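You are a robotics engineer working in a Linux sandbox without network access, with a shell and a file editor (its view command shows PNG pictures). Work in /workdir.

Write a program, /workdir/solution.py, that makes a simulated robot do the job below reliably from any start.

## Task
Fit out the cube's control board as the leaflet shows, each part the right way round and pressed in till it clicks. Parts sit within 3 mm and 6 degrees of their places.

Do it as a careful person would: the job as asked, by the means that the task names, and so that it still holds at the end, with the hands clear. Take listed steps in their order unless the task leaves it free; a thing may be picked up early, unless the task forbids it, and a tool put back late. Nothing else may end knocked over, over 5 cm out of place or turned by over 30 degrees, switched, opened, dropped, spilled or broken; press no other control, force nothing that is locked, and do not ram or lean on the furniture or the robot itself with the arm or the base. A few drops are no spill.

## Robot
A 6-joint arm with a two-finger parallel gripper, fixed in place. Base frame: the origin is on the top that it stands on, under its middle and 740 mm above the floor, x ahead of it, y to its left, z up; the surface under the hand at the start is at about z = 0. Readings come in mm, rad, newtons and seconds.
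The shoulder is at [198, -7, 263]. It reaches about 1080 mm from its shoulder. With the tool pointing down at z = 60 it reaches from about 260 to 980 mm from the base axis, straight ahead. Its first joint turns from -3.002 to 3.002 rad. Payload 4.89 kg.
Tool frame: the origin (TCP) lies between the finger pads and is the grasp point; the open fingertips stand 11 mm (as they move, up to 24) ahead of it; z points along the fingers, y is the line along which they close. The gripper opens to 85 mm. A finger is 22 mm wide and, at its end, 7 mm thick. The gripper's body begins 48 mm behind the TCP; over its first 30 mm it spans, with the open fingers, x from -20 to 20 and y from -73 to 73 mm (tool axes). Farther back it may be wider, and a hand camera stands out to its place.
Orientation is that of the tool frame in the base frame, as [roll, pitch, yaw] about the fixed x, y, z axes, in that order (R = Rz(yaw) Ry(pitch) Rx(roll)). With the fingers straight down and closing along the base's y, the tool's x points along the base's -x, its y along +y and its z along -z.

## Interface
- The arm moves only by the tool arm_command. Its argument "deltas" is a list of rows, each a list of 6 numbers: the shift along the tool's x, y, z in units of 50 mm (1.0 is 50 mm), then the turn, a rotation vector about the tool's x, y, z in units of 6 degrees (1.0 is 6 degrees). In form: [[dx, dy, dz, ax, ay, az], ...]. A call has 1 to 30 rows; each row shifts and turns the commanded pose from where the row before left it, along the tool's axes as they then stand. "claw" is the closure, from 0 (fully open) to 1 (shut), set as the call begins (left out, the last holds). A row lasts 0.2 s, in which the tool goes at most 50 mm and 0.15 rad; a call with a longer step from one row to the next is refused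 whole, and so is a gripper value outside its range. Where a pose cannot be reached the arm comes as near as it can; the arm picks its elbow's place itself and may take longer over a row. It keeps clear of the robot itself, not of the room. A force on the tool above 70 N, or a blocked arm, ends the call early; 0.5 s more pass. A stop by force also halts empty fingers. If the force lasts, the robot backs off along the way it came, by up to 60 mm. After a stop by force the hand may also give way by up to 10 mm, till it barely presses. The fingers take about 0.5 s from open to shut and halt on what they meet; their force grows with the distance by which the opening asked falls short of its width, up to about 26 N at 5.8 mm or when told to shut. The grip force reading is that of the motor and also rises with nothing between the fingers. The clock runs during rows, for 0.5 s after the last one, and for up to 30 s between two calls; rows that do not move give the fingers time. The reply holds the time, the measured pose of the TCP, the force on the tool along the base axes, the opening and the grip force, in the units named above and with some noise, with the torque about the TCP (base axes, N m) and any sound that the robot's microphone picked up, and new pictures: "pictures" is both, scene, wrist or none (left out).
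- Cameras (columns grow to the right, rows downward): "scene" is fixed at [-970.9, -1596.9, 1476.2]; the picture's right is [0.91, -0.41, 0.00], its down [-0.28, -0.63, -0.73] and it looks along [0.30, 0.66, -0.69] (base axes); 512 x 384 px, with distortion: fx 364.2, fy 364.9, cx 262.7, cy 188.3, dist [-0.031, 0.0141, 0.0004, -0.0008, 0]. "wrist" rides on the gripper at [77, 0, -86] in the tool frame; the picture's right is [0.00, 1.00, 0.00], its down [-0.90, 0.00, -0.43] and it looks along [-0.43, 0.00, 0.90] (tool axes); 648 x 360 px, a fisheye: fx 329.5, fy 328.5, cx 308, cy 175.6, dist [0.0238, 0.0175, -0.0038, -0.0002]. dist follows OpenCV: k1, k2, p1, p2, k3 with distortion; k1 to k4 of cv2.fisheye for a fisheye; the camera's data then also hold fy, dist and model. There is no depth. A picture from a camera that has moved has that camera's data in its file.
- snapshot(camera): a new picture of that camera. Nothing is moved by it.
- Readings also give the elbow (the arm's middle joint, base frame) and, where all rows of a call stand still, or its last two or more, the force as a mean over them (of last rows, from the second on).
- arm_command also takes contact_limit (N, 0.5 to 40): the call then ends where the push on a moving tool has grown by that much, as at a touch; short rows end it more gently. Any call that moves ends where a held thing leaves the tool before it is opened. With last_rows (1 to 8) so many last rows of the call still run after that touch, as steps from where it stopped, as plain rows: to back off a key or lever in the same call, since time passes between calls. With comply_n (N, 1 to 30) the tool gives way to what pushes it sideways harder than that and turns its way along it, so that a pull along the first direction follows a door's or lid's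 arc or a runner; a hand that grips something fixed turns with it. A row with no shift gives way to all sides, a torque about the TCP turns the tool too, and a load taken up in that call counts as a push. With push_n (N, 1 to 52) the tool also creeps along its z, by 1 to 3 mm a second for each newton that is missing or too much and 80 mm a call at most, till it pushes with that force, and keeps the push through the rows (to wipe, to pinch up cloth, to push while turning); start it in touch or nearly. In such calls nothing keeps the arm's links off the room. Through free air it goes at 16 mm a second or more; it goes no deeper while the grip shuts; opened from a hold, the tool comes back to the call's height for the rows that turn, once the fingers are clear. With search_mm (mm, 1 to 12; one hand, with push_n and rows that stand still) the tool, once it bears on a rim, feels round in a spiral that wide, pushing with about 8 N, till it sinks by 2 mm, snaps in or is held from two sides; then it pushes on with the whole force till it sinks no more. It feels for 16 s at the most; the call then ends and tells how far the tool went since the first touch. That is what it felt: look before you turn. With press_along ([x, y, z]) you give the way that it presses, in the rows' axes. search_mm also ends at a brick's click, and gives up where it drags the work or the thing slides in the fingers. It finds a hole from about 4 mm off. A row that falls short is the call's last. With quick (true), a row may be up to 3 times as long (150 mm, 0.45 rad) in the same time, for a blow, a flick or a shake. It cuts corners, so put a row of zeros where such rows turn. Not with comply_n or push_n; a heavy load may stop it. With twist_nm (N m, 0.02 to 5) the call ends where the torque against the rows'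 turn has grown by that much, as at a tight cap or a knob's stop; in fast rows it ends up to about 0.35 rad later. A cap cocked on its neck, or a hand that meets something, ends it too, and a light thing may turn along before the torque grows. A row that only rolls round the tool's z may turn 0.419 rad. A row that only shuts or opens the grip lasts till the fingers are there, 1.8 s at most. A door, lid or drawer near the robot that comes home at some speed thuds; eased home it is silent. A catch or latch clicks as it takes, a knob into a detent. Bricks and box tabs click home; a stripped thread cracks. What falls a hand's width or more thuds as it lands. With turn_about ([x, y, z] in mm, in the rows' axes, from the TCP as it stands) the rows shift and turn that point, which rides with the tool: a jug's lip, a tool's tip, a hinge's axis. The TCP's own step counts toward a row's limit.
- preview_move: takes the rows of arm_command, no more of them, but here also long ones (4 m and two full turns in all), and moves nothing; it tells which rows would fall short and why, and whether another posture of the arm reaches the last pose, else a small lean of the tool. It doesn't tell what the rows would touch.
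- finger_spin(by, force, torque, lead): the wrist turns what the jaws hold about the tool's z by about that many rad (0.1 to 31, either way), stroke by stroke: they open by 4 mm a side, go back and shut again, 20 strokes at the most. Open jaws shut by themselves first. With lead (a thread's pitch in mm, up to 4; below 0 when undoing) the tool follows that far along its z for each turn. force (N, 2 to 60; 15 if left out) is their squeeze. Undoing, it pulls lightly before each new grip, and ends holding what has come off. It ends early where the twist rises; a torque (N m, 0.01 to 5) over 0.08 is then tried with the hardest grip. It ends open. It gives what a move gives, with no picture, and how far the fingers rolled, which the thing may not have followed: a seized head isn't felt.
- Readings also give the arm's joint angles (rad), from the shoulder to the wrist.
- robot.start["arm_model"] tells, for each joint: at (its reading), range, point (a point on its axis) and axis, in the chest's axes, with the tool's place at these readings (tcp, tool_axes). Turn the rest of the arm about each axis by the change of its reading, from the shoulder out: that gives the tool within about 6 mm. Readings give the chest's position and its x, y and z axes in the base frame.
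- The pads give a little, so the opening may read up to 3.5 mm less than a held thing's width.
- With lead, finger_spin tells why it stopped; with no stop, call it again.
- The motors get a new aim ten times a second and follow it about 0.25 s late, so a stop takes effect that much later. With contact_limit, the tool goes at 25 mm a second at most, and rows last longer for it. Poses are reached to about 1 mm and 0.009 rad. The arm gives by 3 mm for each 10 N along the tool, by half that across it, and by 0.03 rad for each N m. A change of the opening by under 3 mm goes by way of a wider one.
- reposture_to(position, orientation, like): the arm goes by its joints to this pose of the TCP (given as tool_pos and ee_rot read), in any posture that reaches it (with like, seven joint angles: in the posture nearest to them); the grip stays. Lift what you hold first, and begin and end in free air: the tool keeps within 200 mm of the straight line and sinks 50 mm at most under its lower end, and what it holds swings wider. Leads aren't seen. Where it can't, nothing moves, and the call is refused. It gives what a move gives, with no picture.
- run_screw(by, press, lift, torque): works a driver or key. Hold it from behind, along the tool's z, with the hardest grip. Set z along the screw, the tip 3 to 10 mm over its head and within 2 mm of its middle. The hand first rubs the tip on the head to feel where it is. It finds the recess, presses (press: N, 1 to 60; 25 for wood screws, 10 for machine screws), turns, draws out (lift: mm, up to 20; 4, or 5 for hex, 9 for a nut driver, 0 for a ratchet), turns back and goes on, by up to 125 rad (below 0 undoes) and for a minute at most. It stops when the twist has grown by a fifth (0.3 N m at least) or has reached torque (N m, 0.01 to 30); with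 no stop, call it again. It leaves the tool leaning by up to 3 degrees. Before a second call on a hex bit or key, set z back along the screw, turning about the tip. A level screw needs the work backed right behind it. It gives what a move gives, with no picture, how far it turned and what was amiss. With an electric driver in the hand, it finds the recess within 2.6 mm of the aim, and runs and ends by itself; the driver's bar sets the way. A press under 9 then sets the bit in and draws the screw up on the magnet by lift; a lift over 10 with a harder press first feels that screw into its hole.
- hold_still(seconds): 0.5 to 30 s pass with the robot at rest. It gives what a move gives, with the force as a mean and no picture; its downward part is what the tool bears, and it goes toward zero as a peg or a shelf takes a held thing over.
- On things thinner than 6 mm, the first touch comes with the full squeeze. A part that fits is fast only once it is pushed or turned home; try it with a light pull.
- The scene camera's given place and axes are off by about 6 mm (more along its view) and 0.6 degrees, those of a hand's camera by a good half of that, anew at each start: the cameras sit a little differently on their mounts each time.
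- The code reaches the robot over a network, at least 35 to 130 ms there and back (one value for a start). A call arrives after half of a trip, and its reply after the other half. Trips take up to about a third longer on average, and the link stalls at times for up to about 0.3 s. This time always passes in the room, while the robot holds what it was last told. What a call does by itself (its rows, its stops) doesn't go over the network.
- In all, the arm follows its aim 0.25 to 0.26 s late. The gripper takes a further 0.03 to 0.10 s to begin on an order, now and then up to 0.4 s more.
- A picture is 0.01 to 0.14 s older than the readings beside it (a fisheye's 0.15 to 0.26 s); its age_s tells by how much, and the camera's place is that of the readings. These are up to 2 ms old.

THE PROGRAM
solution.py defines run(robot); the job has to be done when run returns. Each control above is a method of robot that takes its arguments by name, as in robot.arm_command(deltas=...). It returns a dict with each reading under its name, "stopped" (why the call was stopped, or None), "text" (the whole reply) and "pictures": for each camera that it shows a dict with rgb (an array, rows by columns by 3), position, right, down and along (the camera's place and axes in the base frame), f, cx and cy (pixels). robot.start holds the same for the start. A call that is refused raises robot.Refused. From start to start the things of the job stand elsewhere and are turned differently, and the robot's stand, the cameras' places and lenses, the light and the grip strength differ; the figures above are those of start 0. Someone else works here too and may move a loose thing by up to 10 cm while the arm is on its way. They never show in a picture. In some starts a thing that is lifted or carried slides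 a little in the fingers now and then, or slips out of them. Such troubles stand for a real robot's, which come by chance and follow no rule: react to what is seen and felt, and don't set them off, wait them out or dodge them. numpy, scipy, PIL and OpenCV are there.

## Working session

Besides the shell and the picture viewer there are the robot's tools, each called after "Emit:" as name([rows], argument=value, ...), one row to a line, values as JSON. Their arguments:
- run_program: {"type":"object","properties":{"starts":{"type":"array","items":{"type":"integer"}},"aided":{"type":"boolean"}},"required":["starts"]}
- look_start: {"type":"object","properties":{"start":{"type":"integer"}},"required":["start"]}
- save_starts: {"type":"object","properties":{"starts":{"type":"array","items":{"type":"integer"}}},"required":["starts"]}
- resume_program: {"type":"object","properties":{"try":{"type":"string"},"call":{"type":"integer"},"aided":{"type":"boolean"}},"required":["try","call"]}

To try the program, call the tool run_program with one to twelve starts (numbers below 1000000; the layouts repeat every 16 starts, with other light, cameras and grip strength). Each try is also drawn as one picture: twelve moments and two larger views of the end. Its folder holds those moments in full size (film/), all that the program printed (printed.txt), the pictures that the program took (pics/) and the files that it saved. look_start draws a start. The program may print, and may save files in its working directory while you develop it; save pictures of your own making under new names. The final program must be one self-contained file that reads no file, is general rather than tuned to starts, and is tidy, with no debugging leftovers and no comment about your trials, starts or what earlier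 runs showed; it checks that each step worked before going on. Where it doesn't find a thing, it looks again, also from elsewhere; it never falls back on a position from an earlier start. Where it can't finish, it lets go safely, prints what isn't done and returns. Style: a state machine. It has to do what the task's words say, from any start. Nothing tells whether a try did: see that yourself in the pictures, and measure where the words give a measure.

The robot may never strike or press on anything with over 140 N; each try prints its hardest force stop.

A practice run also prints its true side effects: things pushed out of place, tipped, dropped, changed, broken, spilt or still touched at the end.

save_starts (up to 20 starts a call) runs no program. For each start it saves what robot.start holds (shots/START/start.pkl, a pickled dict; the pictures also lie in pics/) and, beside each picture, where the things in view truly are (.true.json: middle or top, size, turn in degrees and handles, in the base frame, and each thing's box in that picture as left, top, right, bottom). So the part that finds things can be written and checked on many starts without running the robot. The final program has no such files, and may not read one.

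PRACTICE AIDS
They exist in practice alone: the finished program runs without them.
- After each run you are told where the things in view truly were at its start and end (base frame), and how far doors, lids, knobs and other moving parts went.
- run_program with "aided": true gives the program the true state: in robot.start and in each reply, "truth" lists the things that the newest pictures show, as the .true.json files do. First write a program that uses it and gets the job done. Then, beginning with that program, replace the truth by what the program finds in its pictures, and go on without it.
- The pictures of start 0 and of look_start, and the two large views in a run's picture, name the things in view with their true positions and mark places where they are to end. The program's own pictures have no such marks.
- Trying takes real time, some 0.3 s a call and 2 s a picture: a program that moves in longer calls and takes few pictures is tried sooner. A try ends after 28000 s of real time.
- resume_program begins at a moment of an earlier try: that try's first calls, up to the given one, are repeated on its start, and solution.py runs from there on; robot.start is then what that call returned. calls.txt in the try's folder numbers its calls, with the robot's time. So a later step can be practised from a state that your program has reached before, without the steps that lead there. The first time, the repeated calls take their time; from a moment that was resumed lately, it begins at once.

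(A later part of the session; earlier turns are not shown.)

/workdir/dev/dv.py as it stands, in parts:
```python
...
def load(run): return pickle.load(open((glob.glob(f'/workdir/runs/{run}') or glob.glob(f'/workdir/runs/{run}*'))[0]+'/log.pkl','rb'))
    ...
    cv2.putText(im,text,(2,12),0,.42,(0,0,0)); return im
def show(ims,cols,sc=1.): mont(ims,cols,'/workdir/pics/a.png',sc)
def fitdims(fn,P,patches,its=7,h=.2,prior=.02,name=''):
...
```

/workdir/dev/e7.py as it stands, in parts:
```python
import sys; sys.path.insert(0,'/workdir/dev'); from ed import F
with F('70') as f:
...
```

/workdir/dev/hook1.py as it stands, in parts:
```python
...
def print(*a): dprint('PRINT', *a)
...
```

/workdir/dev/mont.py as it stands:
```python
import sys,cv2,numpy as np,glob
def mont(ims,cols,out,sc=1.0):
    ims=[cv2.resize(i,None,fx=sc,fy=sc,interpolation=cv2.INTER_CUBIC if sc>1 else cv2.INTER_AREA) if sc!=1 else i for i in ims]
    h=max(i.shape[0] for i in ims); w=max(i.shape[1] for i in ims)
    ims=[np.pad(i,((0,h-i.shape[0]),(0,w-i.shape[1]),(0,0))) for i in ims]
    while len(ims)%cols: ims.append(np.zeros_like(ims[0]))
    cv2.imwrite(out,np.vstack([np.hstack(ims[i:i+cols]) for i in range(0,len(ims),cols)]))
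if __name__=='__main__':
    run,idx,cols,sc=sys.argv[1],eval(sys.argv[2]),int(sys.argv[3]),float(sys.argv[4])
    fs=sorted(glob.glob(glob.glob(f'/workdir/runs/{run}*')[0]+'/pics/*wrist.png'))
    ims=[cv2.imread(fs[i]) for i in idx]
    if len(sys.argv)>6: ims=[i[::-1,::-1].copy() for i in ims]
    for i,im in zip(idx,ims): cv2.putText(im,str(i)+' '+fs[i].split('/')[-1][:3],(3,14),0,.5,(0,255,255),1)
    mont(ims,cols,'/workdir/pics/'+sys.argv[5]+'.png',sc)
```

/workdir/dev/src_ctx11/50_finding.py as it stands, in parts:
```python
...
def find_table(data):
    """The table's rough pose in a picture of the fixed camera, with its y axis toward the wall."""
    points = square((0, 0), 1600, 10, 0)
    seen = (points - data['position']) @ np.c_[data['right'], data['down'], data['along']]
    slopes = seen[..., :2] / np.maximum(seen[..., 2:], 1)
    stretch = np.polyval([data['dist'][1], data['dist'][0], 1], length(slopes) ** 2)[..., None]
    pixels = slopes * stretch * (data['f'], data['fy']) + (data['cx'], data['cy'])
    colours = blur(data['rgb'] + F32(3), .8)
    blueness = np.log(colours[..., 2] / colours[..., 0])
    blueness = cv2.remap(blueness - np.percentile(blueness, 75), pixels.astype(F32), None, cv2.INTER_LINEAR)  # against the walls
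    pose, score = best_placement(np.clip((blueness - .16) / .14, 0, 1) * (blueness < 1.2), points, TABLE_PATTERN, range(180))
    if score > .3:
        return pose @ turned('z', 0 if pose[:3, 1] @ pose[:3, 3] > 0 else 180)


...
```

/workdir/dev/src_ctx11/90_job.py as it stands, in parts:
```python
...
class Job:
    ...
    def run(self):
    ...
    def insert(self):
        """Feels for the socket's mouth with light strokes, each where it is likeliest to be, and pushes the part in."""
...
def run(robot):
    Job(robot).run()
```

View /workdir/runs/054_start4003/film.png

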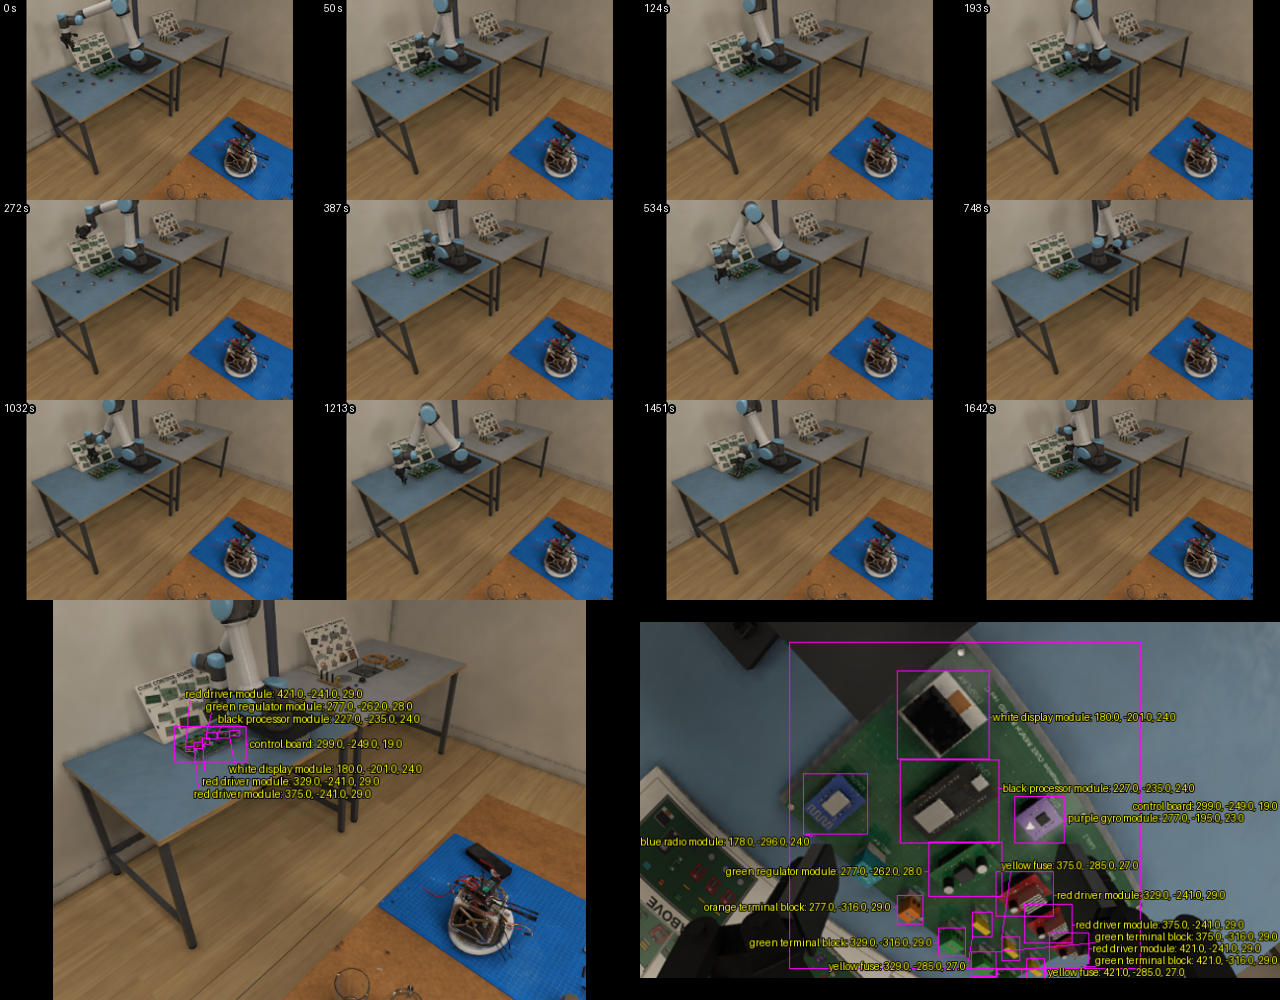

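```bash
cd /workdir; cat runs/054_start4003/pics/514_wrist.json | tr -d ' \n' | cut -c1-500; echo; cat > dev/ends.py <<'E'
import sys,glob,json,cv2,numpy as np
sys.path.insert(0,'/workdir/dev')
from mont import mont
def top(run,bx,by,yaw):
    fs=sorted(glob.glob(f'/workdir/runs/{run}/pics/*wrist.png'),key=lambda f:int(f.split('/')[-1].split('_')[0]))[-4:]
    x,y=np.meshgrid(np.arange(-165,165,.75),np.arange(105,-105,-.75)); c,s=np.cos(np.radians(yaw)),np.sin(np.radians(yaw))
    P=np.dstack([bx+c*x-s*y,by+s*x+c*y,0*x+32]); V=[]
    for f in fs:
        d=json.load(open(f[:-3]+'json')); Q=(P-d['position'])@np.array([d['right'],d['down'],d['along']]).T
        K=np.array([[d['f'],0,d['cx']],[0,d['fy'],d['cy']],[0,0,1.]])
        uv=cv2.fisheye.projectPoints(Q.reshape(1,-1,3),np.zeros(3),np.zeros(3),K,np.array(d['dist'],float))[0].reshape(*x.shape,2).astype('f4')
        V.append(cv2.remap(cv2.imread(f),uv,None,cv2.INTER_CUBIC))
    h=x.shape[1]//2; sc=lambda im:(im.max(-1)>38).mean()
    im=np.hstack([max((v[:,:h] for v in V),key=sc),max((v[:,h:] for v in V),key=sc)])
    im=(255*(im/255.)**.7).astype(np.uint8); cv2.putText(im,run[9:],(2,12),0,.45,(0,255,255)); return im
mont([top(f'{sys.argv[1]}_start{s}',*b) for s,*b in eval(sys.argv[2])],3,'/workdir/pics/a.png')
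E
python dev/ends.py 054 "[(4003,299,-249,180),(4015,250,-430,-90),(4000,300,-480,-90),(4001,299,419,-90),(4002,539,-261,45),(4004,479,300,0),(4005,515,-134,-48),(4006,299,-429,-90),(4007,472,86,139),(4008,397,-176,107),(4009,477,-43,-41),(4010,330,-394,-88)]"
```

```text
{"position":[150.4,-175.1,214.1],"right":[0.639,0.7691,-0.0037],"down":[0.6951,-0.5755,0.431],"along":[0.3293,-0.2779,-0.9024],"f":329.5,"cx":308.0,"cy":175.6,"fy":328.5,"dist":[0.0238,0.0175,-0.0038,-0.0002],"model":"fisheye","age_s":0.213}
```

View /workdir/pics/a.png

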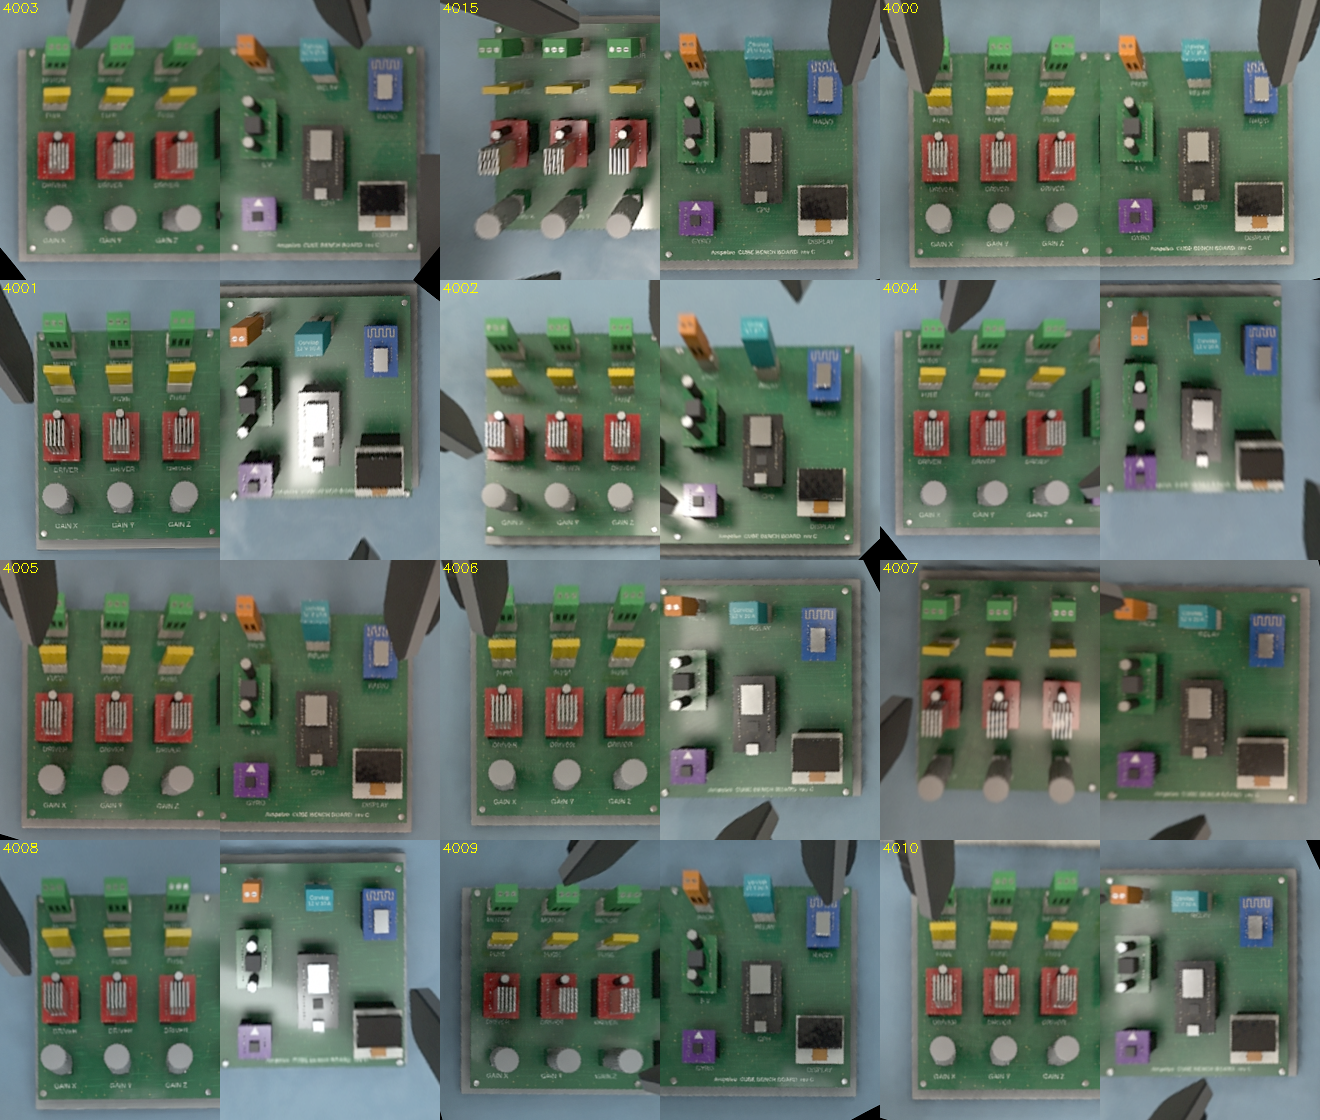

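```bash
cd /workdir; sed -n 20,22p runs/054_start4010/calls.txt | cut -c1-200; for d in runs/054_*; do echo -n "${d#*start}: $(grep -o snap $d/calls.txt | wc -l)/$(grep -o pop $d/calls.txt | wc -l)  "; done
```

```text
20 115.2 s arm_command
21 116.9 s arm_command
22 118.3 s arm_command
4000: 0/0  4001: 0/0  4002: 0/0  4003: 0/0  4004: 0/0  4005: 0/0  4006: 0/0  4007: 0/0  4008: 0/0  4009: 0/0  4010: 0/0  4015: 0/0  
```

Emit:
run_program(starts=[4019,4011,4012,4013,4014,4016,4017,4024,4027,4028,4029,4031])

```text
start 4019: the program ran to its end; ended at 1732 s after 487 calls; force stops 1, the hardest at 70 N; side effects: none; picture: runs/055_start4019/film.png
truly, at the start (base frame, mm): control board middle [270.0, -250.0, 19.0], turned 180.0 degrees; black processor module middle [563.0, -466.0, 7.0], turned 168.0 degrees; green regulator module middle [553.0, -273.0, 11.0], turned 45.0 degrees; purple gyro module middle [216.0, -94.0, 7.0], turned 91.0 degrees; blue radio module middle [667.0, -137.0, 7.0], turned 61.0 degrees; white display module middle [685.0, -348.0, 8.0], turned 139.0 degrees; red driver module middle [518.0, -390.0, 13.0], turned -122.0 degrees; red driver module middle [364.0, -72.0, 13.0], turned -111.0 degrees; red driver module middle [508.0, -143.0, 13.0], turned -172.0 degrees; yellow fuse middle [248.0, -45.0, 2.0], turned -24.0 degrees; yellow fuse middle [307.0, -88.0, 2.0], turned -154.0 degrees; green terminal block middle [328.0, -373.0, 12.0], turned -104.0 degrees; teal relay middle [201.0, -376.0, 13.0], turned 107.0 degrees
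truly, at the end (base frame, mm): control board middle [300.0, -249.0, 19.0], turned -180.0 degrees; black processor module middle [228.0, -235.0, 24.0], turned -179.0 degrees; green regulator module middle [278.0, -261.0, 28.0], turned -179.0 degrees; purple gyro module middle [278.0, -194.0, 23.0], turned -180.0 degrees; blue radio module middle [179.0, -295.0, 24.0], turned -180.0 degrees; white display module middle [181.0, -201.0, 24.0], turned -180.0 degrees; red driver module middle [376.0, -240.0, 29.0], turned -180.0 degrees; red driver module middle [422.0, -240.0, 29.0], turned 180.0 degrees; red driver module middle [330.0, -240.0, 29.0], turned -180.0 degrees; yellow fuse middle [422.0, -284.0, 27.0], turned 2.0 degrees; yellow fuse middle [376.0, -285.0, 27.0], turned 2.0 degrees; yellow fuse middle [330.0, -285.0, 27.0], turned -2.0 degrees; green terminal block middle [422.0, -315.0, 29.0], turned -179.0 degrees; green terminal block middle [330.0, -315.0, 29.0], turned 180.0 degrees; green terminal block middle [376.0, -315.0, 29.0], turned 180.0 degrees; orange terminal block middle [278.0, -316.0, 29.0], turned -180.0 degrees
The processor is in.
The gyro is in.
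The regulator is in.
The display is in.
The radio is in.
The driver is in.
The driver is in.
The driver is in.
pick: stopped in row 2: the force on the tool passed its limit at 70 N (the readings are from after the stop); the commanded pose is now the measured one
The fuse is in.
pick: the fingers did not close on the part
recover: stopped in row 4: the held thing left the tool; the commanded pose is now the measured one
The fuse is in.
The fuse is in.
The green block is in.
The green block is in.
The green block is in.
The relay is in.
The orange block is in.
The knob is in.
The knob is in.
The knob is in.
The board is fitted out.

start 4011: the program ran to its end; ended at 1082 s after 345 calls; force stops 0; side effects: none; picture: runs/055_start4011/film.png
truly, at the start (base frame, mm): control board middle [499.0, -197.0, 19.0], turned -94.0 degrees; black processor module middle [292.0, -2.0, 7.0], turned -41.0 degrees; green regulator module middle [354.0, -40.0, 11.0], turned -41.0 degrees; purple gyro module middle [302.0, 187.0, 7.0], turned 166.0 degrees; blue radio module middle [278.0, 251.0, 7.0], turned -88.0 degrees; white display module middle [451.0, 102.0, 8.0], turned -102.0 degrees; red driver module middle [386.0, 53.0, 13.0], turned 25.0 degrees; red driver module middle [542.0, 244.0, 13.0], turned -44.0 degrees; red driver module middle [417.0, 159.0, 13.0], turned 64.0 degrees; yellow fuse middle [816.0, -260.0, 2.0], turned 2.0 degrees; yellow fuse middle [844.0, -450.0, 2.0], turned -164.0 degrees; yellow fuse middle [772.0, -232.0, 2.0], turned 97.0 degrees; green terminal block middle [787.0, -404.0, 12.0], turned -97.0 degrees; green terminal block middle [948.0, -314.0, 7.0], turned -144.0 degrees; green terminal block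 middle [926.0, -196.0, 7.0], turned 64.0 degrees; orange terminal block middle [596.0, -416.0, 7.0], turned 135.0 degrees
truly, at the end (base frame, mm): control board middle [499.0, -197.0, 19.0], turned -93.0 degrees; black processor module middle [481.0, -268.0, 24.0], turned -94.0 degrees; green regulator module middle [510.0, -220.0, 28.0], turned -93.0 degrees; purple gyro module middle [444.0, -216.0, 23.0], turned -93.0 degrees; blue radio module middle [538.0, -321.0, 24.0], turned -93.0 degrees; white display module middle [444.0, -313.0, 24.0], turned -93.0 degrees; red driver module middle [498.0, -75.0, 29.0], turned -93.0 degrees; red driver module middle [493.0, -167.0, 29.0], turned -93.0 degrees; red driver module middle [495.0, -121.0, 29.0], turned -93.0 degrees; yellow fuse middle [537.0, -169.0, 27.0], turned -91.0 degrees; green terminal block middle [568.0, -171.0, 29.0], turned -93.0 degrees; green terminal block middle [570.0, -125.0, 29.0], turned -92.0 degrees; orange terminal block middle [565.0, -223.0, 29.0], turned -93.0 degrees; teal relay middle [557.0, -273.0, 30.0], turned -93.0 degrees; grey knob middle [443.0, -164.0, 35.0], turned -1.0 degrees; grey knob middle [446.0, -118.0, 35.0], turned 51.0 degrees
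The processor is in.
The gyro is in.
The regulator is in.
The display is in.
The radio is in.
The driver is in.
The driver is in.
The driver is in.
The fuse is in.
The fuse is in.
insert: the fuse does not enter its socket
The fuse is in.
The green block is in.
The green block is in.
The green block is in.
The relay is in.
The orange block is in.
The knob is in.
The knob is in.
The knob is in.
The board is fitted out.

start 4012: the program ran to its end; ended at 1609 s after 524 calls; force stops 3, the hardest at 72 N; side effects: none; picture: runs/055_start4012/film.png
truly, at the start (base frame, mm): control board middle [540.0, -118.0, 19.0], turned -46.0 degrees; black processor module middle [323.0, 51.0, 7.0], turned 147.0 degrees; green regulator module middle [287.0, -100.0, 11.0], turned -101.0 degrees; purple gyro module middle [363.0, 123.0, 7.0], turned 105.0 degrees; blue radio module middle [445.0, 118.0, 7.0], turned 22.0 degrees; white display module middle [459.0, -284.0, 8.0], turned -42.0 degrees; red driver module middle [536.0, 272.0, 13.0], turned -89.0 degrees; red driver module middle [442.0, 246.0, 13.0], turned 15.0 degrees; red driver module middle [331.0, 168.0, 13.0], turned -11.0 degrees; yellow fuse middle [413.0, -231.0, 2.0], turned -151.0 degrees; green terminal block middle [555.0, -357.0, 12.0], turned 138.0 degrees; green terminal block middle [750.0, -221.0, 7.0], turned 74.0 degrees; orange terminal block middle [528.0, -401.0, 7.0], turned -2.0 degrees; teal relay middle [789.0, -434.0, 13.0], turned 127.0 degrees
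truly, at the end (base frame, mm): control board middle [539.0, -118.0, 19.0], turned -46.0 degrees; black processor module middle [579.0, -180.0, 24.0], turned -46.0 degrees; green regulator module middle [563.0, -126.0, 28.0], turned -46.0 degrees; purple gyro module middle [515.0, -171.0, 23.0], turned -46.0 degrees; blue radio module middle [656.0, -173.0, 24.0], turned -46.0 degrees; white display module middle [587.0, -237.0, 24.0], turned -46.0 degrees; red driver module middle [480.0, -69.0, 29.0], turned -47.0 degrees; red driver module middle [449.0, -36.0, 29.0], turned -47.0 degrees; red driver module middle [512.0, -102.0, 29.0], turned -47.0 degrees; yellow fuse middle [544.0, -72.0, 27.0], turned 136.0 degrees; yellow fuse middle [512.0, -34.0, 27.0], turned -46.0 degrees; yellow fuse middle [480.0, -5.0, 27.0], turned 132.0 degrees; green terminal block middle [566.0, -50.0, 29.0], turned -46.0 degrees; green terminal block middle [503.0, 16.0, 29.0], turned -46.0 degrees; green terminal block middle [534.0, -17.0, 29.0], turned -46.0 degrees; orange terminal block middle [602.0, -88.0, 29.0], turned -46.0 degrees
The processor is in.
The gyro is in.
The regulator is in.
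The display is in.
The radio is in.
The driver is in.
The driver is in.
The driver is in.
The fuse is in.
The fuse is in.
The fuse is in.
The green block is in.
The green block is in.
The green block is in.
The relay is in.
The orange block is in.
The knob is in.
The knob is in.
The knob is in.
press: stopped in row 14: the force on the tool passed its limit at 71 N (the readings are from after the stop); the commanded pose is now the measured one
The display is in.
The knob is in.
The knob is in.
The relay is in.
The knob is in.
The fuse is in.
The orange block is in.
The fuse is in.
The green block is in.
The green block is in.
The driver is in.
The fuse is in.
The processor is in.
The green block is in.
press: stopped in row 14: the force on the tool passed its limit at 72 N (the readings are from after the stop); the commanded pose is now the measured one
The radio is in.
The driver is in.
The driver is in.
The gyro is in.
press: stopped in row 13: the force on the tool passed its limit at 72 N (the readings are from after the stop); the commanded pose is now the measured one
The regulator is in.
The board is fitted out.

start 4013: the program ran to its end; ended at 1224 s after 391 calls; force stops 0; side effects: none; picture: runs/055_start4013/film.png
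truly, at the start (base frame, mm): control board middle [521.0, -94.0, 19.0], turned -48.0 degrees; black processor module middle [476.0, 213.0, 7.0], turned -159.0 degrees; green regulator module middle [432.0, -243.0, 11.0], turned 171.0 degrees; purple gyro module middle [548.0, 178.0, 7.0], turned -84.0 degrees; blue radio module middle [379.0, 149.0, 7.0], turned 156.0 degrees; white display module middle [415.0, 269.0, 8.0], turned -49.0 degrees; red driver module middle [369.0, -198.0, 13.0], turned 136.0 degrees; red driver module middle [520.0, 284.0, 13.0], turned 63.0 degrees; red driver module middle [271.0, 200.0, 13.0], turned -171.0 degrees; yellow fuse middle [838.0, -257.0, 2.0], turned -128.0 degrees; yellow fuse middle [523.0, -292.0, 2.0], turned 40.0 degrees; yellow fuse middle [664.0, -219.0, 2.0], turned -68.0 degrees; green terminal block middle [619.0, -298.0, 12.0], turned -4.0 degrees; green terminal block middle [609.0, -385.0, 7.0], turned 19.0 degrees; teal relay middle [884.0, -309.0, 13.0], turned 53.0 degrees; grey knob middle [493.0, -259.0, 8.0], turned -34.0 degrees
truly, at the end (base frame, mm): control board middle [520.0, -94.0, 19.0], turned -47.0 degrees; black processor module middle [558.0, -156.0, 24.0], turned -48.0 degrees; green regulator module middle [544.0, -102.0, 28.0], turned -47.0 degrees; purple gyro module middle [495.0, -146.0, 23.0], turned -47.0 degrees; blue radio module middle [635.0, -152.0, 24.0], turned -48.0 degrees; white display module middle [565.0, -214.0, 24.0], turned -47.0 degrees; red driver module middle [431.0, -9.0, 29.0], turned -47.0 degrees; red driver module middle [462.0, -43.0, 29.0], turned -47.0 degrees; red driver module middle [494.0, -77.0, 29.0], turned -47.0 degrees; yellow fuse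 middle [526.0, -48.0, 27.0], turned 132.0 degrees; yellow fuse middle [464.0, 20.0, 27.0], turned 134.0 degrees; green terminal block middle [518.0, 7.0, 29.0], turned -47.0 degrees; green terminal block middle [549.0, -26.0, 29.0], turned -48.0 degrees; orange terminal block middle [584.0, -65.0, 29.0], turned -47.0 degrees; teal relay middle [614.0, -105.0, 30.0], turned -47.0 degrees; grey knob middle [394.0, -43.0, 35.0], turned -74.0 degrees
look: the processor is not where it was seen
The processor is in.
The gyro is in.
The regulator is in.
pick: the fingers did not get down beside the part
look: the display is not where it was seen
The display is in.
The radio is in.
The driver is in.
The driver is in.
The driver is in.
The fuse is in.
The fuse is in.
The fuse is in.
The green block is in.
The green block is in.
The green block is in.
The relay is in.
The orange block is in.
The knob is in.
The knob is in.
The knob is in.
The board is fitted out.

start 4014: the program ran to its end; ended at 1182 s after 368 calls; force stops 0; side effects: none; picture: runs/055_start4014/film.png
truly, at the start (base frame, mm): control board middle [300.0, -480.0, 19.0], turned -90.0 degrees; black processor module middle [225.0, -194.0, 7.0], turned -100.0 degrees; green regulator module middle [147.0, -504.0, 11.0], turned 7.0 degrees; purple gyro module middle [167.0, -332.0, 7.0], turned 31.0 degrees; blue radio module middle [501.0, -122.0, 7.0], turned -61.0 degrees; white display module middle [260.0, -29.0, 8.0], turned -156.0 degrees; red driver module middle [320.0, -202.0, 13.0], turned -25.0 degrees; red driver module middle [520.0, -178.0, 13.0], turned 76.0 degrees; red driver module middle [394.0, -272.0, 13.0], turned 97.0 degrees; yellow fuse middle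 [141.0, -413.0, 2.0], turned 149.0 degrees; yellow fuse middle [391.0, -827.0, 2.0], turned 0.0 degrees; yellow fuse middle [143.0, -666.0, 2.0], turned -135.0 degrees; green terminal block middle [376.0, -687.0, 12.0], turned 24.0 degrees; green terminal block middle [377.0, -886.0, 7.0], turned -42.0 degrees; green terminal block middle [225.0, -844.0, 7.0], turned 85.0 degrees; orange terminal block middle [466.0, -880.0, 7.0], turned 54.0 degrees
truly, at the end (base frame, mm): control board middle [300.0, -480.0, 19.0], turned -90.0 degrees; black processor module middle [286.0, -552.0, 24.0], turned -89.0 degrees; green regulator module middle [312.0, -502.0, 28.0], turned -90.0 degrees; purple gyro module middle [245.0, -502.0, 23.0], turned -90.0 degrees; blue radio module middle [346.0, -600.0, 24.0], turned -89.0 degrees; white display module middle [252.0, -599.0, 24.0], turned -90.0 degrees; red driver module middle [291.0, -450.0, 29.0], turned -90.0 degrees; red driver module middle [291.0, -358.0, 29.0], turned -89.0 degrees; red driver module middle [291.0, -404.0, 29.0], turned -90.0 degrees; yellow fuse middle [335.0, -449.0, 27.0], turned 92.0 degrees; green terminal block middle [366.0, -449.0, 29.0], turned -90.0 degrees; green terminal block middle [366.0, -403.0, 29.0], turned -90.0 degrees; orange terminal block middle [367.0, -501.0, 29.0], turned -90.0 degrees; teal relay middle [362.0, -551.0, 30.0], turned -90.0 degrees; grey knob middle [241.0, -358.0, 35.0], turned 7.0 degrees; grey knob middle [241.0, -450.0, 35.0], turned 51.0 degrees
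The processor is in.
The gyro is in.
The regulator is in.
The display is in.
The radio is in.
The driver is in.
The driver is in.
The driver is in.
The fuse is in.
release: the fuse does not stand in its socket
The fuse is in.
The fuse is in.
The green block is in.
The green block is in.
The green block is in.
The relay is in.
The orange block is in.
The knob is in.
The knob is in.
The knob is in.
The board is fitted out.

start 4016: the program ran to its end; ended at 1100 s after 348 calls; force stops 0; side effects: none; picture: runs/055_start4016/film.png
truly, at the start (base frame, mm): control board middle [300.0, -480.0, 19.0], turned -90.0 degrees; black processor module middle [224.0, -192.0, 7.0], turned 36.0 degrees; green regulator module middle [34.0, -428.0, 11.0], turned 64.0 degrees; purple gyro module middle [378.0, -272.0, 7.0], turned 97.0 degrees; blue radio module middle [328.0, -128.0, 7.0], turned -108.0 degrees; white display module middle [426.0, -91.0, 8.0], turned 124.0 degrees; red driver module middle [392.0, -195.0, 13.0], turned -21.0 degrees; red driver module middle [147.0, -234.0, 13.0], turned -48.0 degrees; red driver module middle [284.0, -265.0, 13.0], turned -58.0 degrees; yellow fuse middle [376.0, -700.0, 2.0], turned 127.0 degrees; yellow fuse middle [427.0, -414.0, 2.0], turned -37.0 degrees; yellow fuse middle [197.0, -713.0, 12.0], turned 106.0 degrees; green terminal block middle [159.0, -713.0, 12.0], turned 11.0 degrees; green terminal block middle [444.0, -923.0, 7.0], turned -48.0 degrees; orange terminal block middle [184.0, -451.0, 7.0], turned 129.0 degrees; teal relay middle [162.0, -586.0, 13.0], turned -108.0 degrees
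truly, at the end (base frame, mm): control board middle [300.0, -479.0, 19.0], turned -90.0 degrees; black processor module middle [286.0, -551.0, 24.0], turned -90.0 degrees; green regulator module middle [312.0, -501.0, 28.0], turned -90.0 degrees; purple gyro module middle [246.0, -502.0, 23.0], turned -90.0 degrees; blue radio module middle [346.0, -600.0, 24.0], turned -90.0 degrees; white display module middle [252.0, -599.0, 24.0], turned -90.0 degrees; red driver module middle [292.0, -357.0, 29.0], turned -90.0 degrees; red driver module middle [292.0, -449.0, 29.0], turned -90.0 degrees; red driver module middle [292.0, -403.0, 29.0], turned -90.0 degrees; yellow fuse middle [336.0, -449.0, 27.0], turned 91.0 degrees; green terminal block middle [367.0, -403.0, 29.0], turned -90.0 degrees; green terminal block middle [367.0, -449.0, 29.0], turned -90.0 degrees; orange terminal block middle [367.0, -501.0, 29.0], turned -90.0 degrees; teal relay middle [362.0, -551.0, 29.0], turned -91.0 degrees; grey knob middle [242.0, -450.0, 35.0], turned -10.0 degrees; grey knob middle [242.0, -404.0, 35.0], turned -98.0 degrees
The processor is in.
The gyro is in.
The regulator is in.
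The display is in.
The radio is in.
The driver is in.
The driver is in.
The driver is in.
The fuse is in.
The fuse is in.
The fuse is in.
The green block is in.
The green block is in.
The green block is in.
The relay is in.
The orange block is in.
The knob is in.
The knob is in.
The knob is in.
The board is fitted out.

start 4017: the program ran to its end; ended at 1231 s after 367 calls; force stops 0; side effects: none; picture: runs/055_start4017/film.png
truly, at the start (base frame, mm): control board middle [300.0, 420.0, 19.0], turned -90.0 degrees; black processor module middle [372.0, 769.0, 7.0], turned -88.0 degrees; green regulator module middle [253.0, 832.0, 11.0], turned -173.0 degrees; purple gyro module middle [565.0, 687.0, 7.0], turned 106.0 degrees; blue radio module middle [350.0, 857.0, 7.0], turned 6.0 degrees; white display module middle [513.0, 742.0, 8.0], turned 102.0 degrees; red driver module middle [309.0, 617.0, 13.0], turned 3.0 degrees; red driver module middle [393.0, 638.0, 13.0], turned -12.0 degrees; red driver module middle [306.0, 705.0, 13.0], turned 76.0 degrees; yellow fuse middle [118.0, 488.0, 2.0], turned 24.0 degrees; yellow fuse middle [159.0, 351.0, 2.0], turned 55.0 degrees; yellow fuse middle [252.0, 156.0, 16.0], turned 114.0 degrees; green terminal block middle [486.0, 42.0, 12.0], turned -7.0 degrees; green terminal block middle [103.0, 280.0, 12.0], turned 156.0 degrees; green terminal block middle [388.0, 140.0, 7.0], turned -79.0 degrees; orange terminal block middle [507.0, 134.0, 7.0], turned 123.0 degrees
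truly, at the end (base frame, mm): control board middle [299.0, 419.0, 19.0], turned -90.0 degrees; black processor module middle [286.0, 347.0, 24.0], turned -90.0 degrees; green regulator module middle [312.0, 397.0, 28.0], turned -90.0 degrees; purple gyro module middle [246.0, 397.0, 23.0], turned -90.0 degrees; blue radio module middle [346.0, 298.0, 24.0], turned -90.0 degrees; white display module middle [252.0, 300.0, 24.0], turned -90.0 degrees; red driver module middle [291.0, 495.0, 29.0], turned -90.0 degrees; red driver module middle [290.0, 541.0, 29.0], turned -90.0 degrees; red driver module middle [291.0, 449.0, 29.0], turned -90.0 degrees; yellow fuse middle [335.0, 449.0, 27.0], turned 88.0 degrees; green terminal block middle [366.0, 496.0, 29.0], turned -89.0 degrees; green terminal block middle [366.0, 450.0, 29.0], turned -90.0 degrees; orange terminal block middle [366.0, 398.0, 29.0], turned -90.0 degrees; teal relay middle [361.0, 348.0, 29.0], turned -90.0 degrees; grey knob middle [240.0, 541.0, 35.0], turned 35.0 degrees; grey knob middle [241.0, 449.0, 35.0], turned 26.0 degrees
The processor is in.
The gyro is in.
The regulator is in.
The display is in.
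The radio is in.
The driver is in.
The driver is in.
The driver is in.
The fuse is in.
The fuse is in.
release: the fuse does not stand in its socket
The fuse is in.
The green block is in.
The green block is in.
The green block is in.
The relay is in.
The orange block is in.
The knob is in.
The knob is in.
The knob is in.
The board is fitted out.

start 4024: the program ran to its end; ended at 1129 s after 329 calls; force stops 0; side effects: none; picture: runs/055_start4024/film.png
truly, at the start (base frame, mm): control board middle [398.0, -177.0, 19.0], turned 107.0 degrees; black processor module middle [796.0, -95.0, 7.0], turned -96.0 degrees; green regulator module middle [648.0, -277.0, 11.0], turned -119.0 degrees; purple gyro module middle [615.0, -370.0, 7.0], turned 142.0 degrees; blue radio module middle [688.0, -532.0, 7.0], turned 129.0 degrees; white display module middle [721.0, -334.0, 8.0], turned 28.0 degrees; red driver module middle [689.0, -415.0, 13.0], turned -89.0 degrees; red driver module middle [559.0, -391.0, 13.0], turned -75.0 degrees; red driver module middle [796.0, -358.0, 13.0], turned -65.0 degrees; yellow fuse middle [195.0, -81.0, 2.0], turned 115.0 degrees; yellow fuse middle [167.0, -530.0, 2.0], turned -140.0 degrees; yellow fuse middle [226.0, -257.0, 2.0], turned -112.0 degrees; green terminal block middle [201.0, -396.0, 12.0], turned -89.0 degrees; green terminal block middle [181.0, -373.0, 7.0], turned -20.0 degrees; green terminal block middle [77.0, -379.0, 7.0], turned 109.0 degrees; orange terminal block middle [101.0, -420.0, 7.0], turned -85.0 degrees
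truly, at the end (base frame, mm): control board middle [397.0, -177.0, 19.0], turned 107.0 degrees; black processor module middle [389.0, -104.0, 24.0], turned 107.0 degrees; green regulator module middle [379.0, -159.0, 28.0], turned 107.0 degrees; purple gyro module middle [442.0, -140.0, 23.0], turned 108.0 degrees; blue radio module middle [317.0, -75.0, 24.0], turned 107.0 degrees; white display module middle [408.0, -49.0, 24.0], turned 107.0 degrees; red driver module middle [427.0, -247.0, 29.0], turned 107.0 degrees; red driver module middle [441.0, -291.0, 29.0], turned 107.0 degrees; red driver module middle [414.0, -203.0, 29.0], turned 107.0 degrees; yellow fuse middle [385.0, -260.0, 27.0], turned 108.0 degrees; yellow fuse middle [371.0, -216.0, 27.0], turned 109.0 degrees; yellow fuse middle [399.0, -304.0, 27.0], turned 105.0 degrees; green terminal block middle [356.0, -269.0, 29.0], turned 107.0 degrees; green terminal block middle [369.0, -313.0, 29.0], turned 107.0 degrees; green terminal block middle [342.0, -225.0, 29.0], turned 108.0 degrees; orange terminal block middle [327.0, -175.0, 29.0], turned 106.0 degrees
The processor is in.
The gyro is in.
The regulator is in.
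The display is in.
The radio is in.
The driver is in.
The driver is in.
The driver is in.
The fuse is in.
The fuse is in.
The fuse is in.
The green block is in.
The green block is in.
The green block is in.
The relay is in.
The orange block is in.
The knob is in.
The knob is in.
The knob is in.
The board is fitted out.

start 4027: the program ran to its end; ended at 1016 s after 318 calls; force stops 0; side effects: none; picture: runs/055_start4027/film.png
truly, at the start (base frame, mm): control board middle [499.0, -197.0, 19.0], turned -94.0 degrees; black processor module middle [292.0, -2.0, 7.0], turned -41.0 degrees; green regulator module middle [354.0, -40.0, 11.0], turned -41.0 degrees; purple gyro module middle [302.0, 187.0, 7.0], turned 166.0 degrees; blue radio module middle [278.0, 251.0, 7.0], turned -88.0 degrees; white display module middle [451.0, 102.0, 8.0], turned -102.0 degrees; red driver module middle [386.0, 53.0, 13.0], turned 25.0 degrees; red driver module middle [542.0, 244.0, 13.0], turned -44.0 degrees; red driver module middle [417.0, 159.0, 13.0], turned 64.0 degrees; yellow fuse middle [816.0, -260.0, 2.0], turned 2.0 degrees; yellow fuse middle [844.0, -450.0, 2.0], turned -164.0 degrees; yellow fuse middle [772.0, -232.0, 2.0], turned 97.0 degrees; green terminal block middle [787.0, -404.0, 12.0], turned -97.0 degrees; green terminal block middle [948.0, -314.0, 7.0], turned -144.0 degrees; green terminal block middle [926.0, -196.0, 7.0], turned 64.0 degrees; orange terminal block middle [596.0, -416.0, 7.0], turned 135.0 degrees
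truly, at the end (base frame, mm): control board middle [499.0, -197.0, 19.0], turned -93.0 degrees; black processor module middle [481.0, -268.0, 24.0], turned -94.0 degrees; green regulator module middle [510.0, -220.0, 28.0], turned -93.0 degrees; purple gyro module middle [444.0, -216.0, 23.0], turned -93.0 degrees; blue radio module middle [538.0, -321.0, 24.0], turned -93.0 degrees; white display module middle [444.0, -313.0, 24.0], turned -94.0 degrees; red driver module middle [496.0, -121.0, 29.0], turned -94.0 degrees; red driver module middle [493.0, -167.0, 29.0], turned -93.0 degrees; red driver module middle [498.0, -75.0, 29.0], turned -93.0 degrees; yellow fuse middle [540.0, -123.0, 27.0], turned -94.0 degrees; yellow fuse middle [542.0, -78.0, 27.0], turned -93.0 degrees; green terminal block middle [573.0, -79.0, 29.0], turned -93.0 degrees; green terminal block middle [568.0, -171.0, 29.0], turned -92.0 degrees; orange terminal block middle [565.0, -223.0, 29.0], turned -93.0 degrees; teal relay middle [557.0, -273.0, 29.0], turned -93.0 degrees; grey knob middle [446.0, -118.0, 35.0], turned 3.0 degrees
The processor is in.
The gyro is in.
The regulator is in.
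The display is in.
The radio is in.
The driver is in.
The driver is in.
The driver is in.
The fuse is in.
pick: the fingers did not close on the part
The fuse is in.
release: the fuse does not stand in its socket
The fuse is in.
The green block is in.
The green block is in.
The green block is in.
The relay is in.
The orange block is in.
The knob is in.
The knob is in.
The knob is in.
The board is fitted out.

start 4028: the program ran to its end; ended at 1220 s after 370 calls; force stops 0; side effects: none; picture: runs/055_start4028/film.png
truly, at the start (base frame, mm): control board middle [540.0, -118.0, 19.0], turned -46.0 degrees; black processor module middle [323.0, 51.0, 7.0], turned 147.0 degrees; green regulator module middle [287.0, -100.0, 11.0], turned -101.0 degrees; purple gyro module middle [363.0, 123.0, 7.0], turned 105.0 degrees; blue radio module middle [445.0, 118.0, 7.0], turned 22.0 degrees; white display module middle [459.0, -284.0, 8.0], turned -42.0 degrees; red driver module middle [536.0, 272.0, 13.0], turned -89.0 degrees; red driver module middle [442.0, 246.0, 13.0], turned 15.0 degrees; red driver module middle [331.0, 168.0, 13.0], turned -11.0 degrees; yellow fuse middle [873.0, -343.0, 2.0], turned -92.0 degrees; yellow fuse middle [413.0, -231.0, 2.0], turned -151.0 degrees; green terminal block middle [555.0, -357.0, 12.0], turned 138.0 degrees; green terminal block middle [866.0, -180.0, 7.0], turned -126.0 degrees; green terminal block middle [750.0, -221.0, 7.0], turned 74.0 degrees; orange terminal block middle [528.0, -401.0, 7.0], turned -2.0 degrees; teal relay middle [789.0, -434.0, 13.0], turned 127.0 degrees
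truly, at the end (base frame, mm): control board middle [539.0, -118.0, 19.0], turned -46.0 degrees; black processor module middle [579.0, -180.0, 24.0], turned -46.0 degrees; green regulator module middle [563.0, -126.0, 28.0], turned -46.0 degrees; purple gyro module middle [516.0, -172.0, 23.0], turned -46.0 degrees; blue radio module middle [657.0, -173.0, 24.0], turned -46.0 degrees; white display module middle [588.0, -238.0, 24.0], turned -46.0 degrees; red driver module middle [513.0, -102.0, 29.0], turned -46.0 degrees; red driver module middle [449.0, -36.0, 29.0], turned -46.0 degrees; red driver module middle [481.0, -69.0, 29.0], turned -46.0 degrees; yellow fuse middle [513.0, -39.0, 28.0], turned 133.0 degrees; yellow fuse middle [481.0, -6.0, 27.0], turned -47.0 degrees; yellow fuse middle [545.0, -72.0, 27.0], turned 133.0 degrees; green terminal block middle [567.0, -50.0, 29.0], turned -46.0 degrees; green terminal block middle [535.0, -17.0, 29.0], turned -46.0 degrees; green terminal block middle [503.0, 16.0, 29.0], turned -46.0 degrees; orange terminal block middle [603.0, -88.0, 29.0], turned -46.0 degrees
carry: stopped in row 28: the held thing left the tool; the commanded pose is now the measured one
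The processor is in.
The gyro is in.
The regulator is in.
The display is in.
The radio is in.
The driver is in.
The driver is in.
The driver is in.
pick: the arm fell short of a pose
The fuse is in.
The fuse is in.
The fuse is in.
insert: stopped in row 5: the held thing left the tool; the commanded pose is now the measured one
The green block is in.
set_down: stopped in row 26: the held thing left the tool; the commanded pose is now the measured one
The green block is in.
The green block is in.
The relay is in.
The orange block is in.
carry: stopped in row 14: the held thing left the tool; the commanded pose is now the measured one
The knob is in.
The knob is in.
The knob is in.
The board is fitted out.

start 4029: the program ran to its end; ended at 1934 s after 548 calls; force stops 0; side effects: none; picture: runs/055_start4029/film.png
truly, at the start (base frame, mm): control board middle [521.0, -94.0, 19.0], turned -48.0 degrees; black processor module middle [476.0, 213.0, 7.0], turned -159.0 degrees; green regulator module middle [432.0, -243.0, 11.0], turned 171.0 degrees; purple gyro module middle [548.0, 178.0, 7.0], turned -84.0 degrees; blue radio module middle [379.0, 149.0, 7.0], turned 156.0 degrees; white display module middle [415.0, 269.0, 8.0], turned -49.0 degrees; red driver module middle [369.0, -198.0, 13.0], turned 136.0 degrees; red driver module middle [520.0, 284.0, 13.0], turned 63.0 degrees; red driver module middle [271.0, 200.0, 13.0], turned -171.0 degrees; yellow fuse middle [838.0, -257.0, 2.0], turned -128.0 degrees; yellow fuse middle [523.0, -292.0, 2.0], turned 40.0 degrees; yellow fuse middle [664.0, -219.0, 2.0], turned -68.0 degrees; green terminal block middle [619.0, -298.0, 12.0], turned -4.0 degrees; green terminal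 block middle [609.0, -385.0, 7.0], turned 19.0 degrees; teal relay middle [884.0, -309.0, 13.0], turned 53.0 degrees; grey knob middle [493.0, -259.0, 8.0], turned -34.0 degrees
truly, at the end (base frame, mm): control board middle [519.0, -94.0, 19.0], turned -47.0 degrees; black processor module middle [558.0, -156.0, 24.0], turned -47.0 degrees; green regulator module middle [543.0, -102.0, 28.0], turned -47.0 degrees; purple gyro module middle [494.0, -147.0, 23.0], turned -47.0 degrees; blue radio module middle [635.0, -152.0, 24.0], turned -47.0 degrees; white display module middle [565.0, -214.0, 24.0], turned -47.0 degrees; red driver module middle [493.0, -77.0, 29.0], turned -47.0 degrees; red driver module middle [462.0, -44.0, 29.0], turned -48.0 degrees; red driver module middle [431.0, -10.0, 29.0], turned -48.0 degrees; yellow fuse middle [494.0, -14.0, 27.0], turned 131.0 degrees; yellow fuse middle [526.0, -48.0, 27.0], turned 131.0 degrees; yellow fuse middle [463.0, 20.0, 27.0], turned 133.0 degrees; green terminal block middle [517.0, 7.0, 29.0], turned -47.0 degrees; green terminal block middle [486.0, 41.0, 29.0], turned -47.0 degrees; green terminal block middle [548.0, -27.0, 29.0], turned -48.0 degrees; orange terminal block middle [583.0, -65.0, 29.0], turned -47.0 degrees
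The processor is in.
The gyro is in.
The regulator is in.
The display is in.
The radio is in.
The driver is in.
The driver is in.
The driver is in.
The fuse is in.
The fuse is in.
The fuse is in.
The green block is in.
The green block is in.
The green block is in.
The relay is in.
The orange block is in.
carry: stopped in row 13: the held thing left the tool; the commanded pose is now the measured one
release: the knob does not stand in its socket
The knob is in.
The knob is in.
Not fitted: knob

start 4031: the program ran to its end; ended at 1581 s after 445 calls; force stops 0; side effects: none; picture: runs/055_start4031/film.png
truly, at the start (base frame, mm): control board middle [250.0, -430.0, 19.0], turned -90.0 degrees; black processor module middle [84.0, -240.0, 7.0], turned 158.0 degrees; green regulator module middle [175.0, -173.0, 11.0], turned -102.0 degrees; purple gyro module middle [312.0, 13.0, 7.0], turned 61.0 degrees; blue radio module middle [372.0, -218.0, 7.0], turned 15.0 degrees; white display module middle [318.0, -111.0, 8.0], turned -94.0 degrees; red driver module middle [460.0, -144.0, 13.0], turned 48.0 degrees; red driver module middle [374.0, -340.0, 13.0], turned 16.0 degrees; red driver module middle [447.0, -74.0, 13.0], turned -16.0 degrees; yellow fuse middle [84.0, -454.0, 2.0], turned 90.0 degrees; yellow fuse middle [457.0, -694.0, 2.0], turned 171.0 degrees; yellow fuse middle [101.0, -592.0, 2.0], turned 159.0 degrees; green terminal block middle [363.0, -659.0, 12.0], turned -147.0 degrees; green terminal block middle [475.0, -744.0, 7.0], turned 146.0 degrees; green terminal block middle [30.0, -474.0, 7.0], turned 141.0 degrees; orange terminal block middle [230.0, -697.0, 23.0], turned 7.0 degrees
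truly, at the end (base frame, mm): control board middle [249.0, -429.0, 19.0], turned -90.0 degrees; black processor module middle [236.0, -501.0, 24.0], turned -90.0 degrees; green regulator module middle [261.0, -451.0, 28.0], turned -90.0 degrees; purple gyro module middle [195.0, -451.0, 23.0], turned -90.0 degrees; blue radio module middle [296.0, -550.0, 24.0], turned -90.0 degrees; white display module middle [202.0, -549.0, 24.0], turned -90.0 degrees; red driver module middle [241.0, -399.0, 29.0], turned -90.0 degrees; red driver module middle [241.0, -307.0, 29.0], turned -91.0 degrees; red driver module middle [241.0, -353.0, 29.0], turned -89.0 degrees; yellow fuse middle [285.0, -399.0, 27.0], turned 90.0 degrees; green terminal block middle [316.0, -399.0, 29.0], turned -90.0 degrees; green terminal block middle [316.0, -353.0, 29.0], turned -90.0 degrees; orange terminal block middle [316.0, -451.0, 29.0], turned -90.0 degrees; teal relay middle [312.0, -501.0, 30.0], turned -91.0 degrees; grey knob middle [191.0, -399.0, 35.0], turned 147.0 degrees; grey knob middle [191.0, -307.0, 35.0], turned -84.0 degrees
The processor is in.
The gyro is in.
The regulator is in.
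The display is in.
The radio is in.
The driver is in.
The driver is in.
The driver is in.
The fuse is in.
The fuse is in.
release: the fuse does not stand in its socket
The fuse is in.
The green block is in.
The green block is in.
The green block is in.
The relay is in.
The orange block is in.
The knob is in.
The knob is in.
The knob is in.
The board is fitted out.
```

```bash
cd /workdir; grep -n -A24 "^def stands_in_socket" src/50_finding.py; grep -n -A9 "def socket_holding\|def is_fitted" src/50_finding.py; python - <<'E'
import sys,glob,json,cv2,numpy as np
sys.path.insert(0,'/workdir/dev')
from mont import mont
def crops(run,pt,r,last=None,most=330):
    out=[]
    for f in sorted(glob.glob(f'/workdir/runs/{run}/pics/*wrist.png'),key=lambda f:int(f.split('/')[-1].split('_')[0])):
        d=json.load(open(f[:-3]+'json')); Q=(np.array(pt,float)-d['position'])@np.array([d['right'],d['down'],d['along']]).T
        K=np.array([[d['f'],0,d['cx']],[0,d['fy'],d['cy']],[0,0,1.]]); n=int(f.split('/')[-1].split('_')[0])
        u,v=cv2.fisheye.projectPoints(Q.reshape(1,-1,3),np.zeros(3),np.zeros(3),K,np.array(d['dist'],float))[0].ravel()
        D=np.linalg.norm(Q)
        if Q[2]>0 and 20<u<628 and 20<v<340 and D<most and n>=last:
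            s=int(330*r/D); im=cv2.resize(cv2.getRectSubPix(cv2.imread(f),(2*s,2*s),(u,v)),(150,150),interpolation=cv2.INTER_CUBIC)
            im=(255*(im/255.)**.7).astype(np.uint8); cv2.putText(im,str(n),(2,12),0,.45,(0,255,255)); out.append(im)
    return out
a=crops('055_start4012',(512,-38,27),28,175,260); b=crops('055_start4029',(425,-77,25),85,360)
print(len(a),len(b))
mont(a[:12]+a[-4:]+b[:16]+b[-8:],8,'/workdir/pics/a.png')
E
```

```text
516:def stands_in_socket(scene, place, picture):
517-    shape, expected = place.kind.shape, shifted(z=2) @ scene.seated_pose(place)
518-    patch = fine_patch(picture, shape, expected)
519-    pose = refine(shape, expected, [patch], (.5, .5, 2, 0, 0, 0))
520-    return misfit(shape, pose, [patch]) < misfit(place.kind.socket, scene.socket_pose(place), [patch])
521-
522-
523-def still_there(scene, part, picture, within):
524-    """Whether a picture shows the part this near to where it was."""
525-    shape = part.kind.shape
526-    patch = Patch(picture, part.middle, shape.radius + 6, shape.radius / 25)
527-    evidence = Evidence(patch, scene.explained(patch, part))
528-    pose = evidence.slide(shape, part.pose)[1]
529-    return evidence.judge(shape, pose)[1] > -.1 and length(np.cross((pose - part.pose)[:3, 3], patch.axes[2])) < within
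530-
531-
532-def recheck_parts(scene, picture, but=None):
533-    """Forgets the loose parts that a picture shows to be gone, and refits those that it shows better than before."""
534-    for part in list(scene.loose):
535-        kind, doubt = part.kind, doubt_from(picture, part.middle)
536-        if part is but or doubt > 4 or scene.in_sight(picture, apply(part.pose, kind.shape.corners[0])).mean() < .8:
537-            continue
538-        if doubt < .5 * part.doubt or not still_there(scene, part, picture, 2 + doubt + part.doubt):
539-            found = best_match(scene, kind, [picture], guess_poses(scene, kind, picture, part.middle, 8, 2, part, 12), part)
540-            part.pose, part.doubt, part.quality, part.area = found.pose, doubt, found.quality, found.area
84:    def is_fitted(self, part):
85-        return any(place.kind.shape.gaps(apply(inverse(self.seated_pose(place)), part.middle)) < 0 for place in self.filled)
86-
87:    def socket_holding(self, part):
88-        """The vacant place in whose socket a part stands, if there is one."""
89-        for place in self.vacant(part.kind):
90-            depth = part.pose[2, 3] - self.seated_pose(place)[2, 3]
91-            if depth < part.kind.travel - 1.5 and same_pose(part.kind, part.pose, shifted(z=depth) @ self.seated_pose(place), 2.5, 12):
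92-                return place
93-
94-    def levels(self, point):
95-        """The heights of the surfaces that a part near this point may rest on."""
96-        levels, covered = [], False
12 15
```

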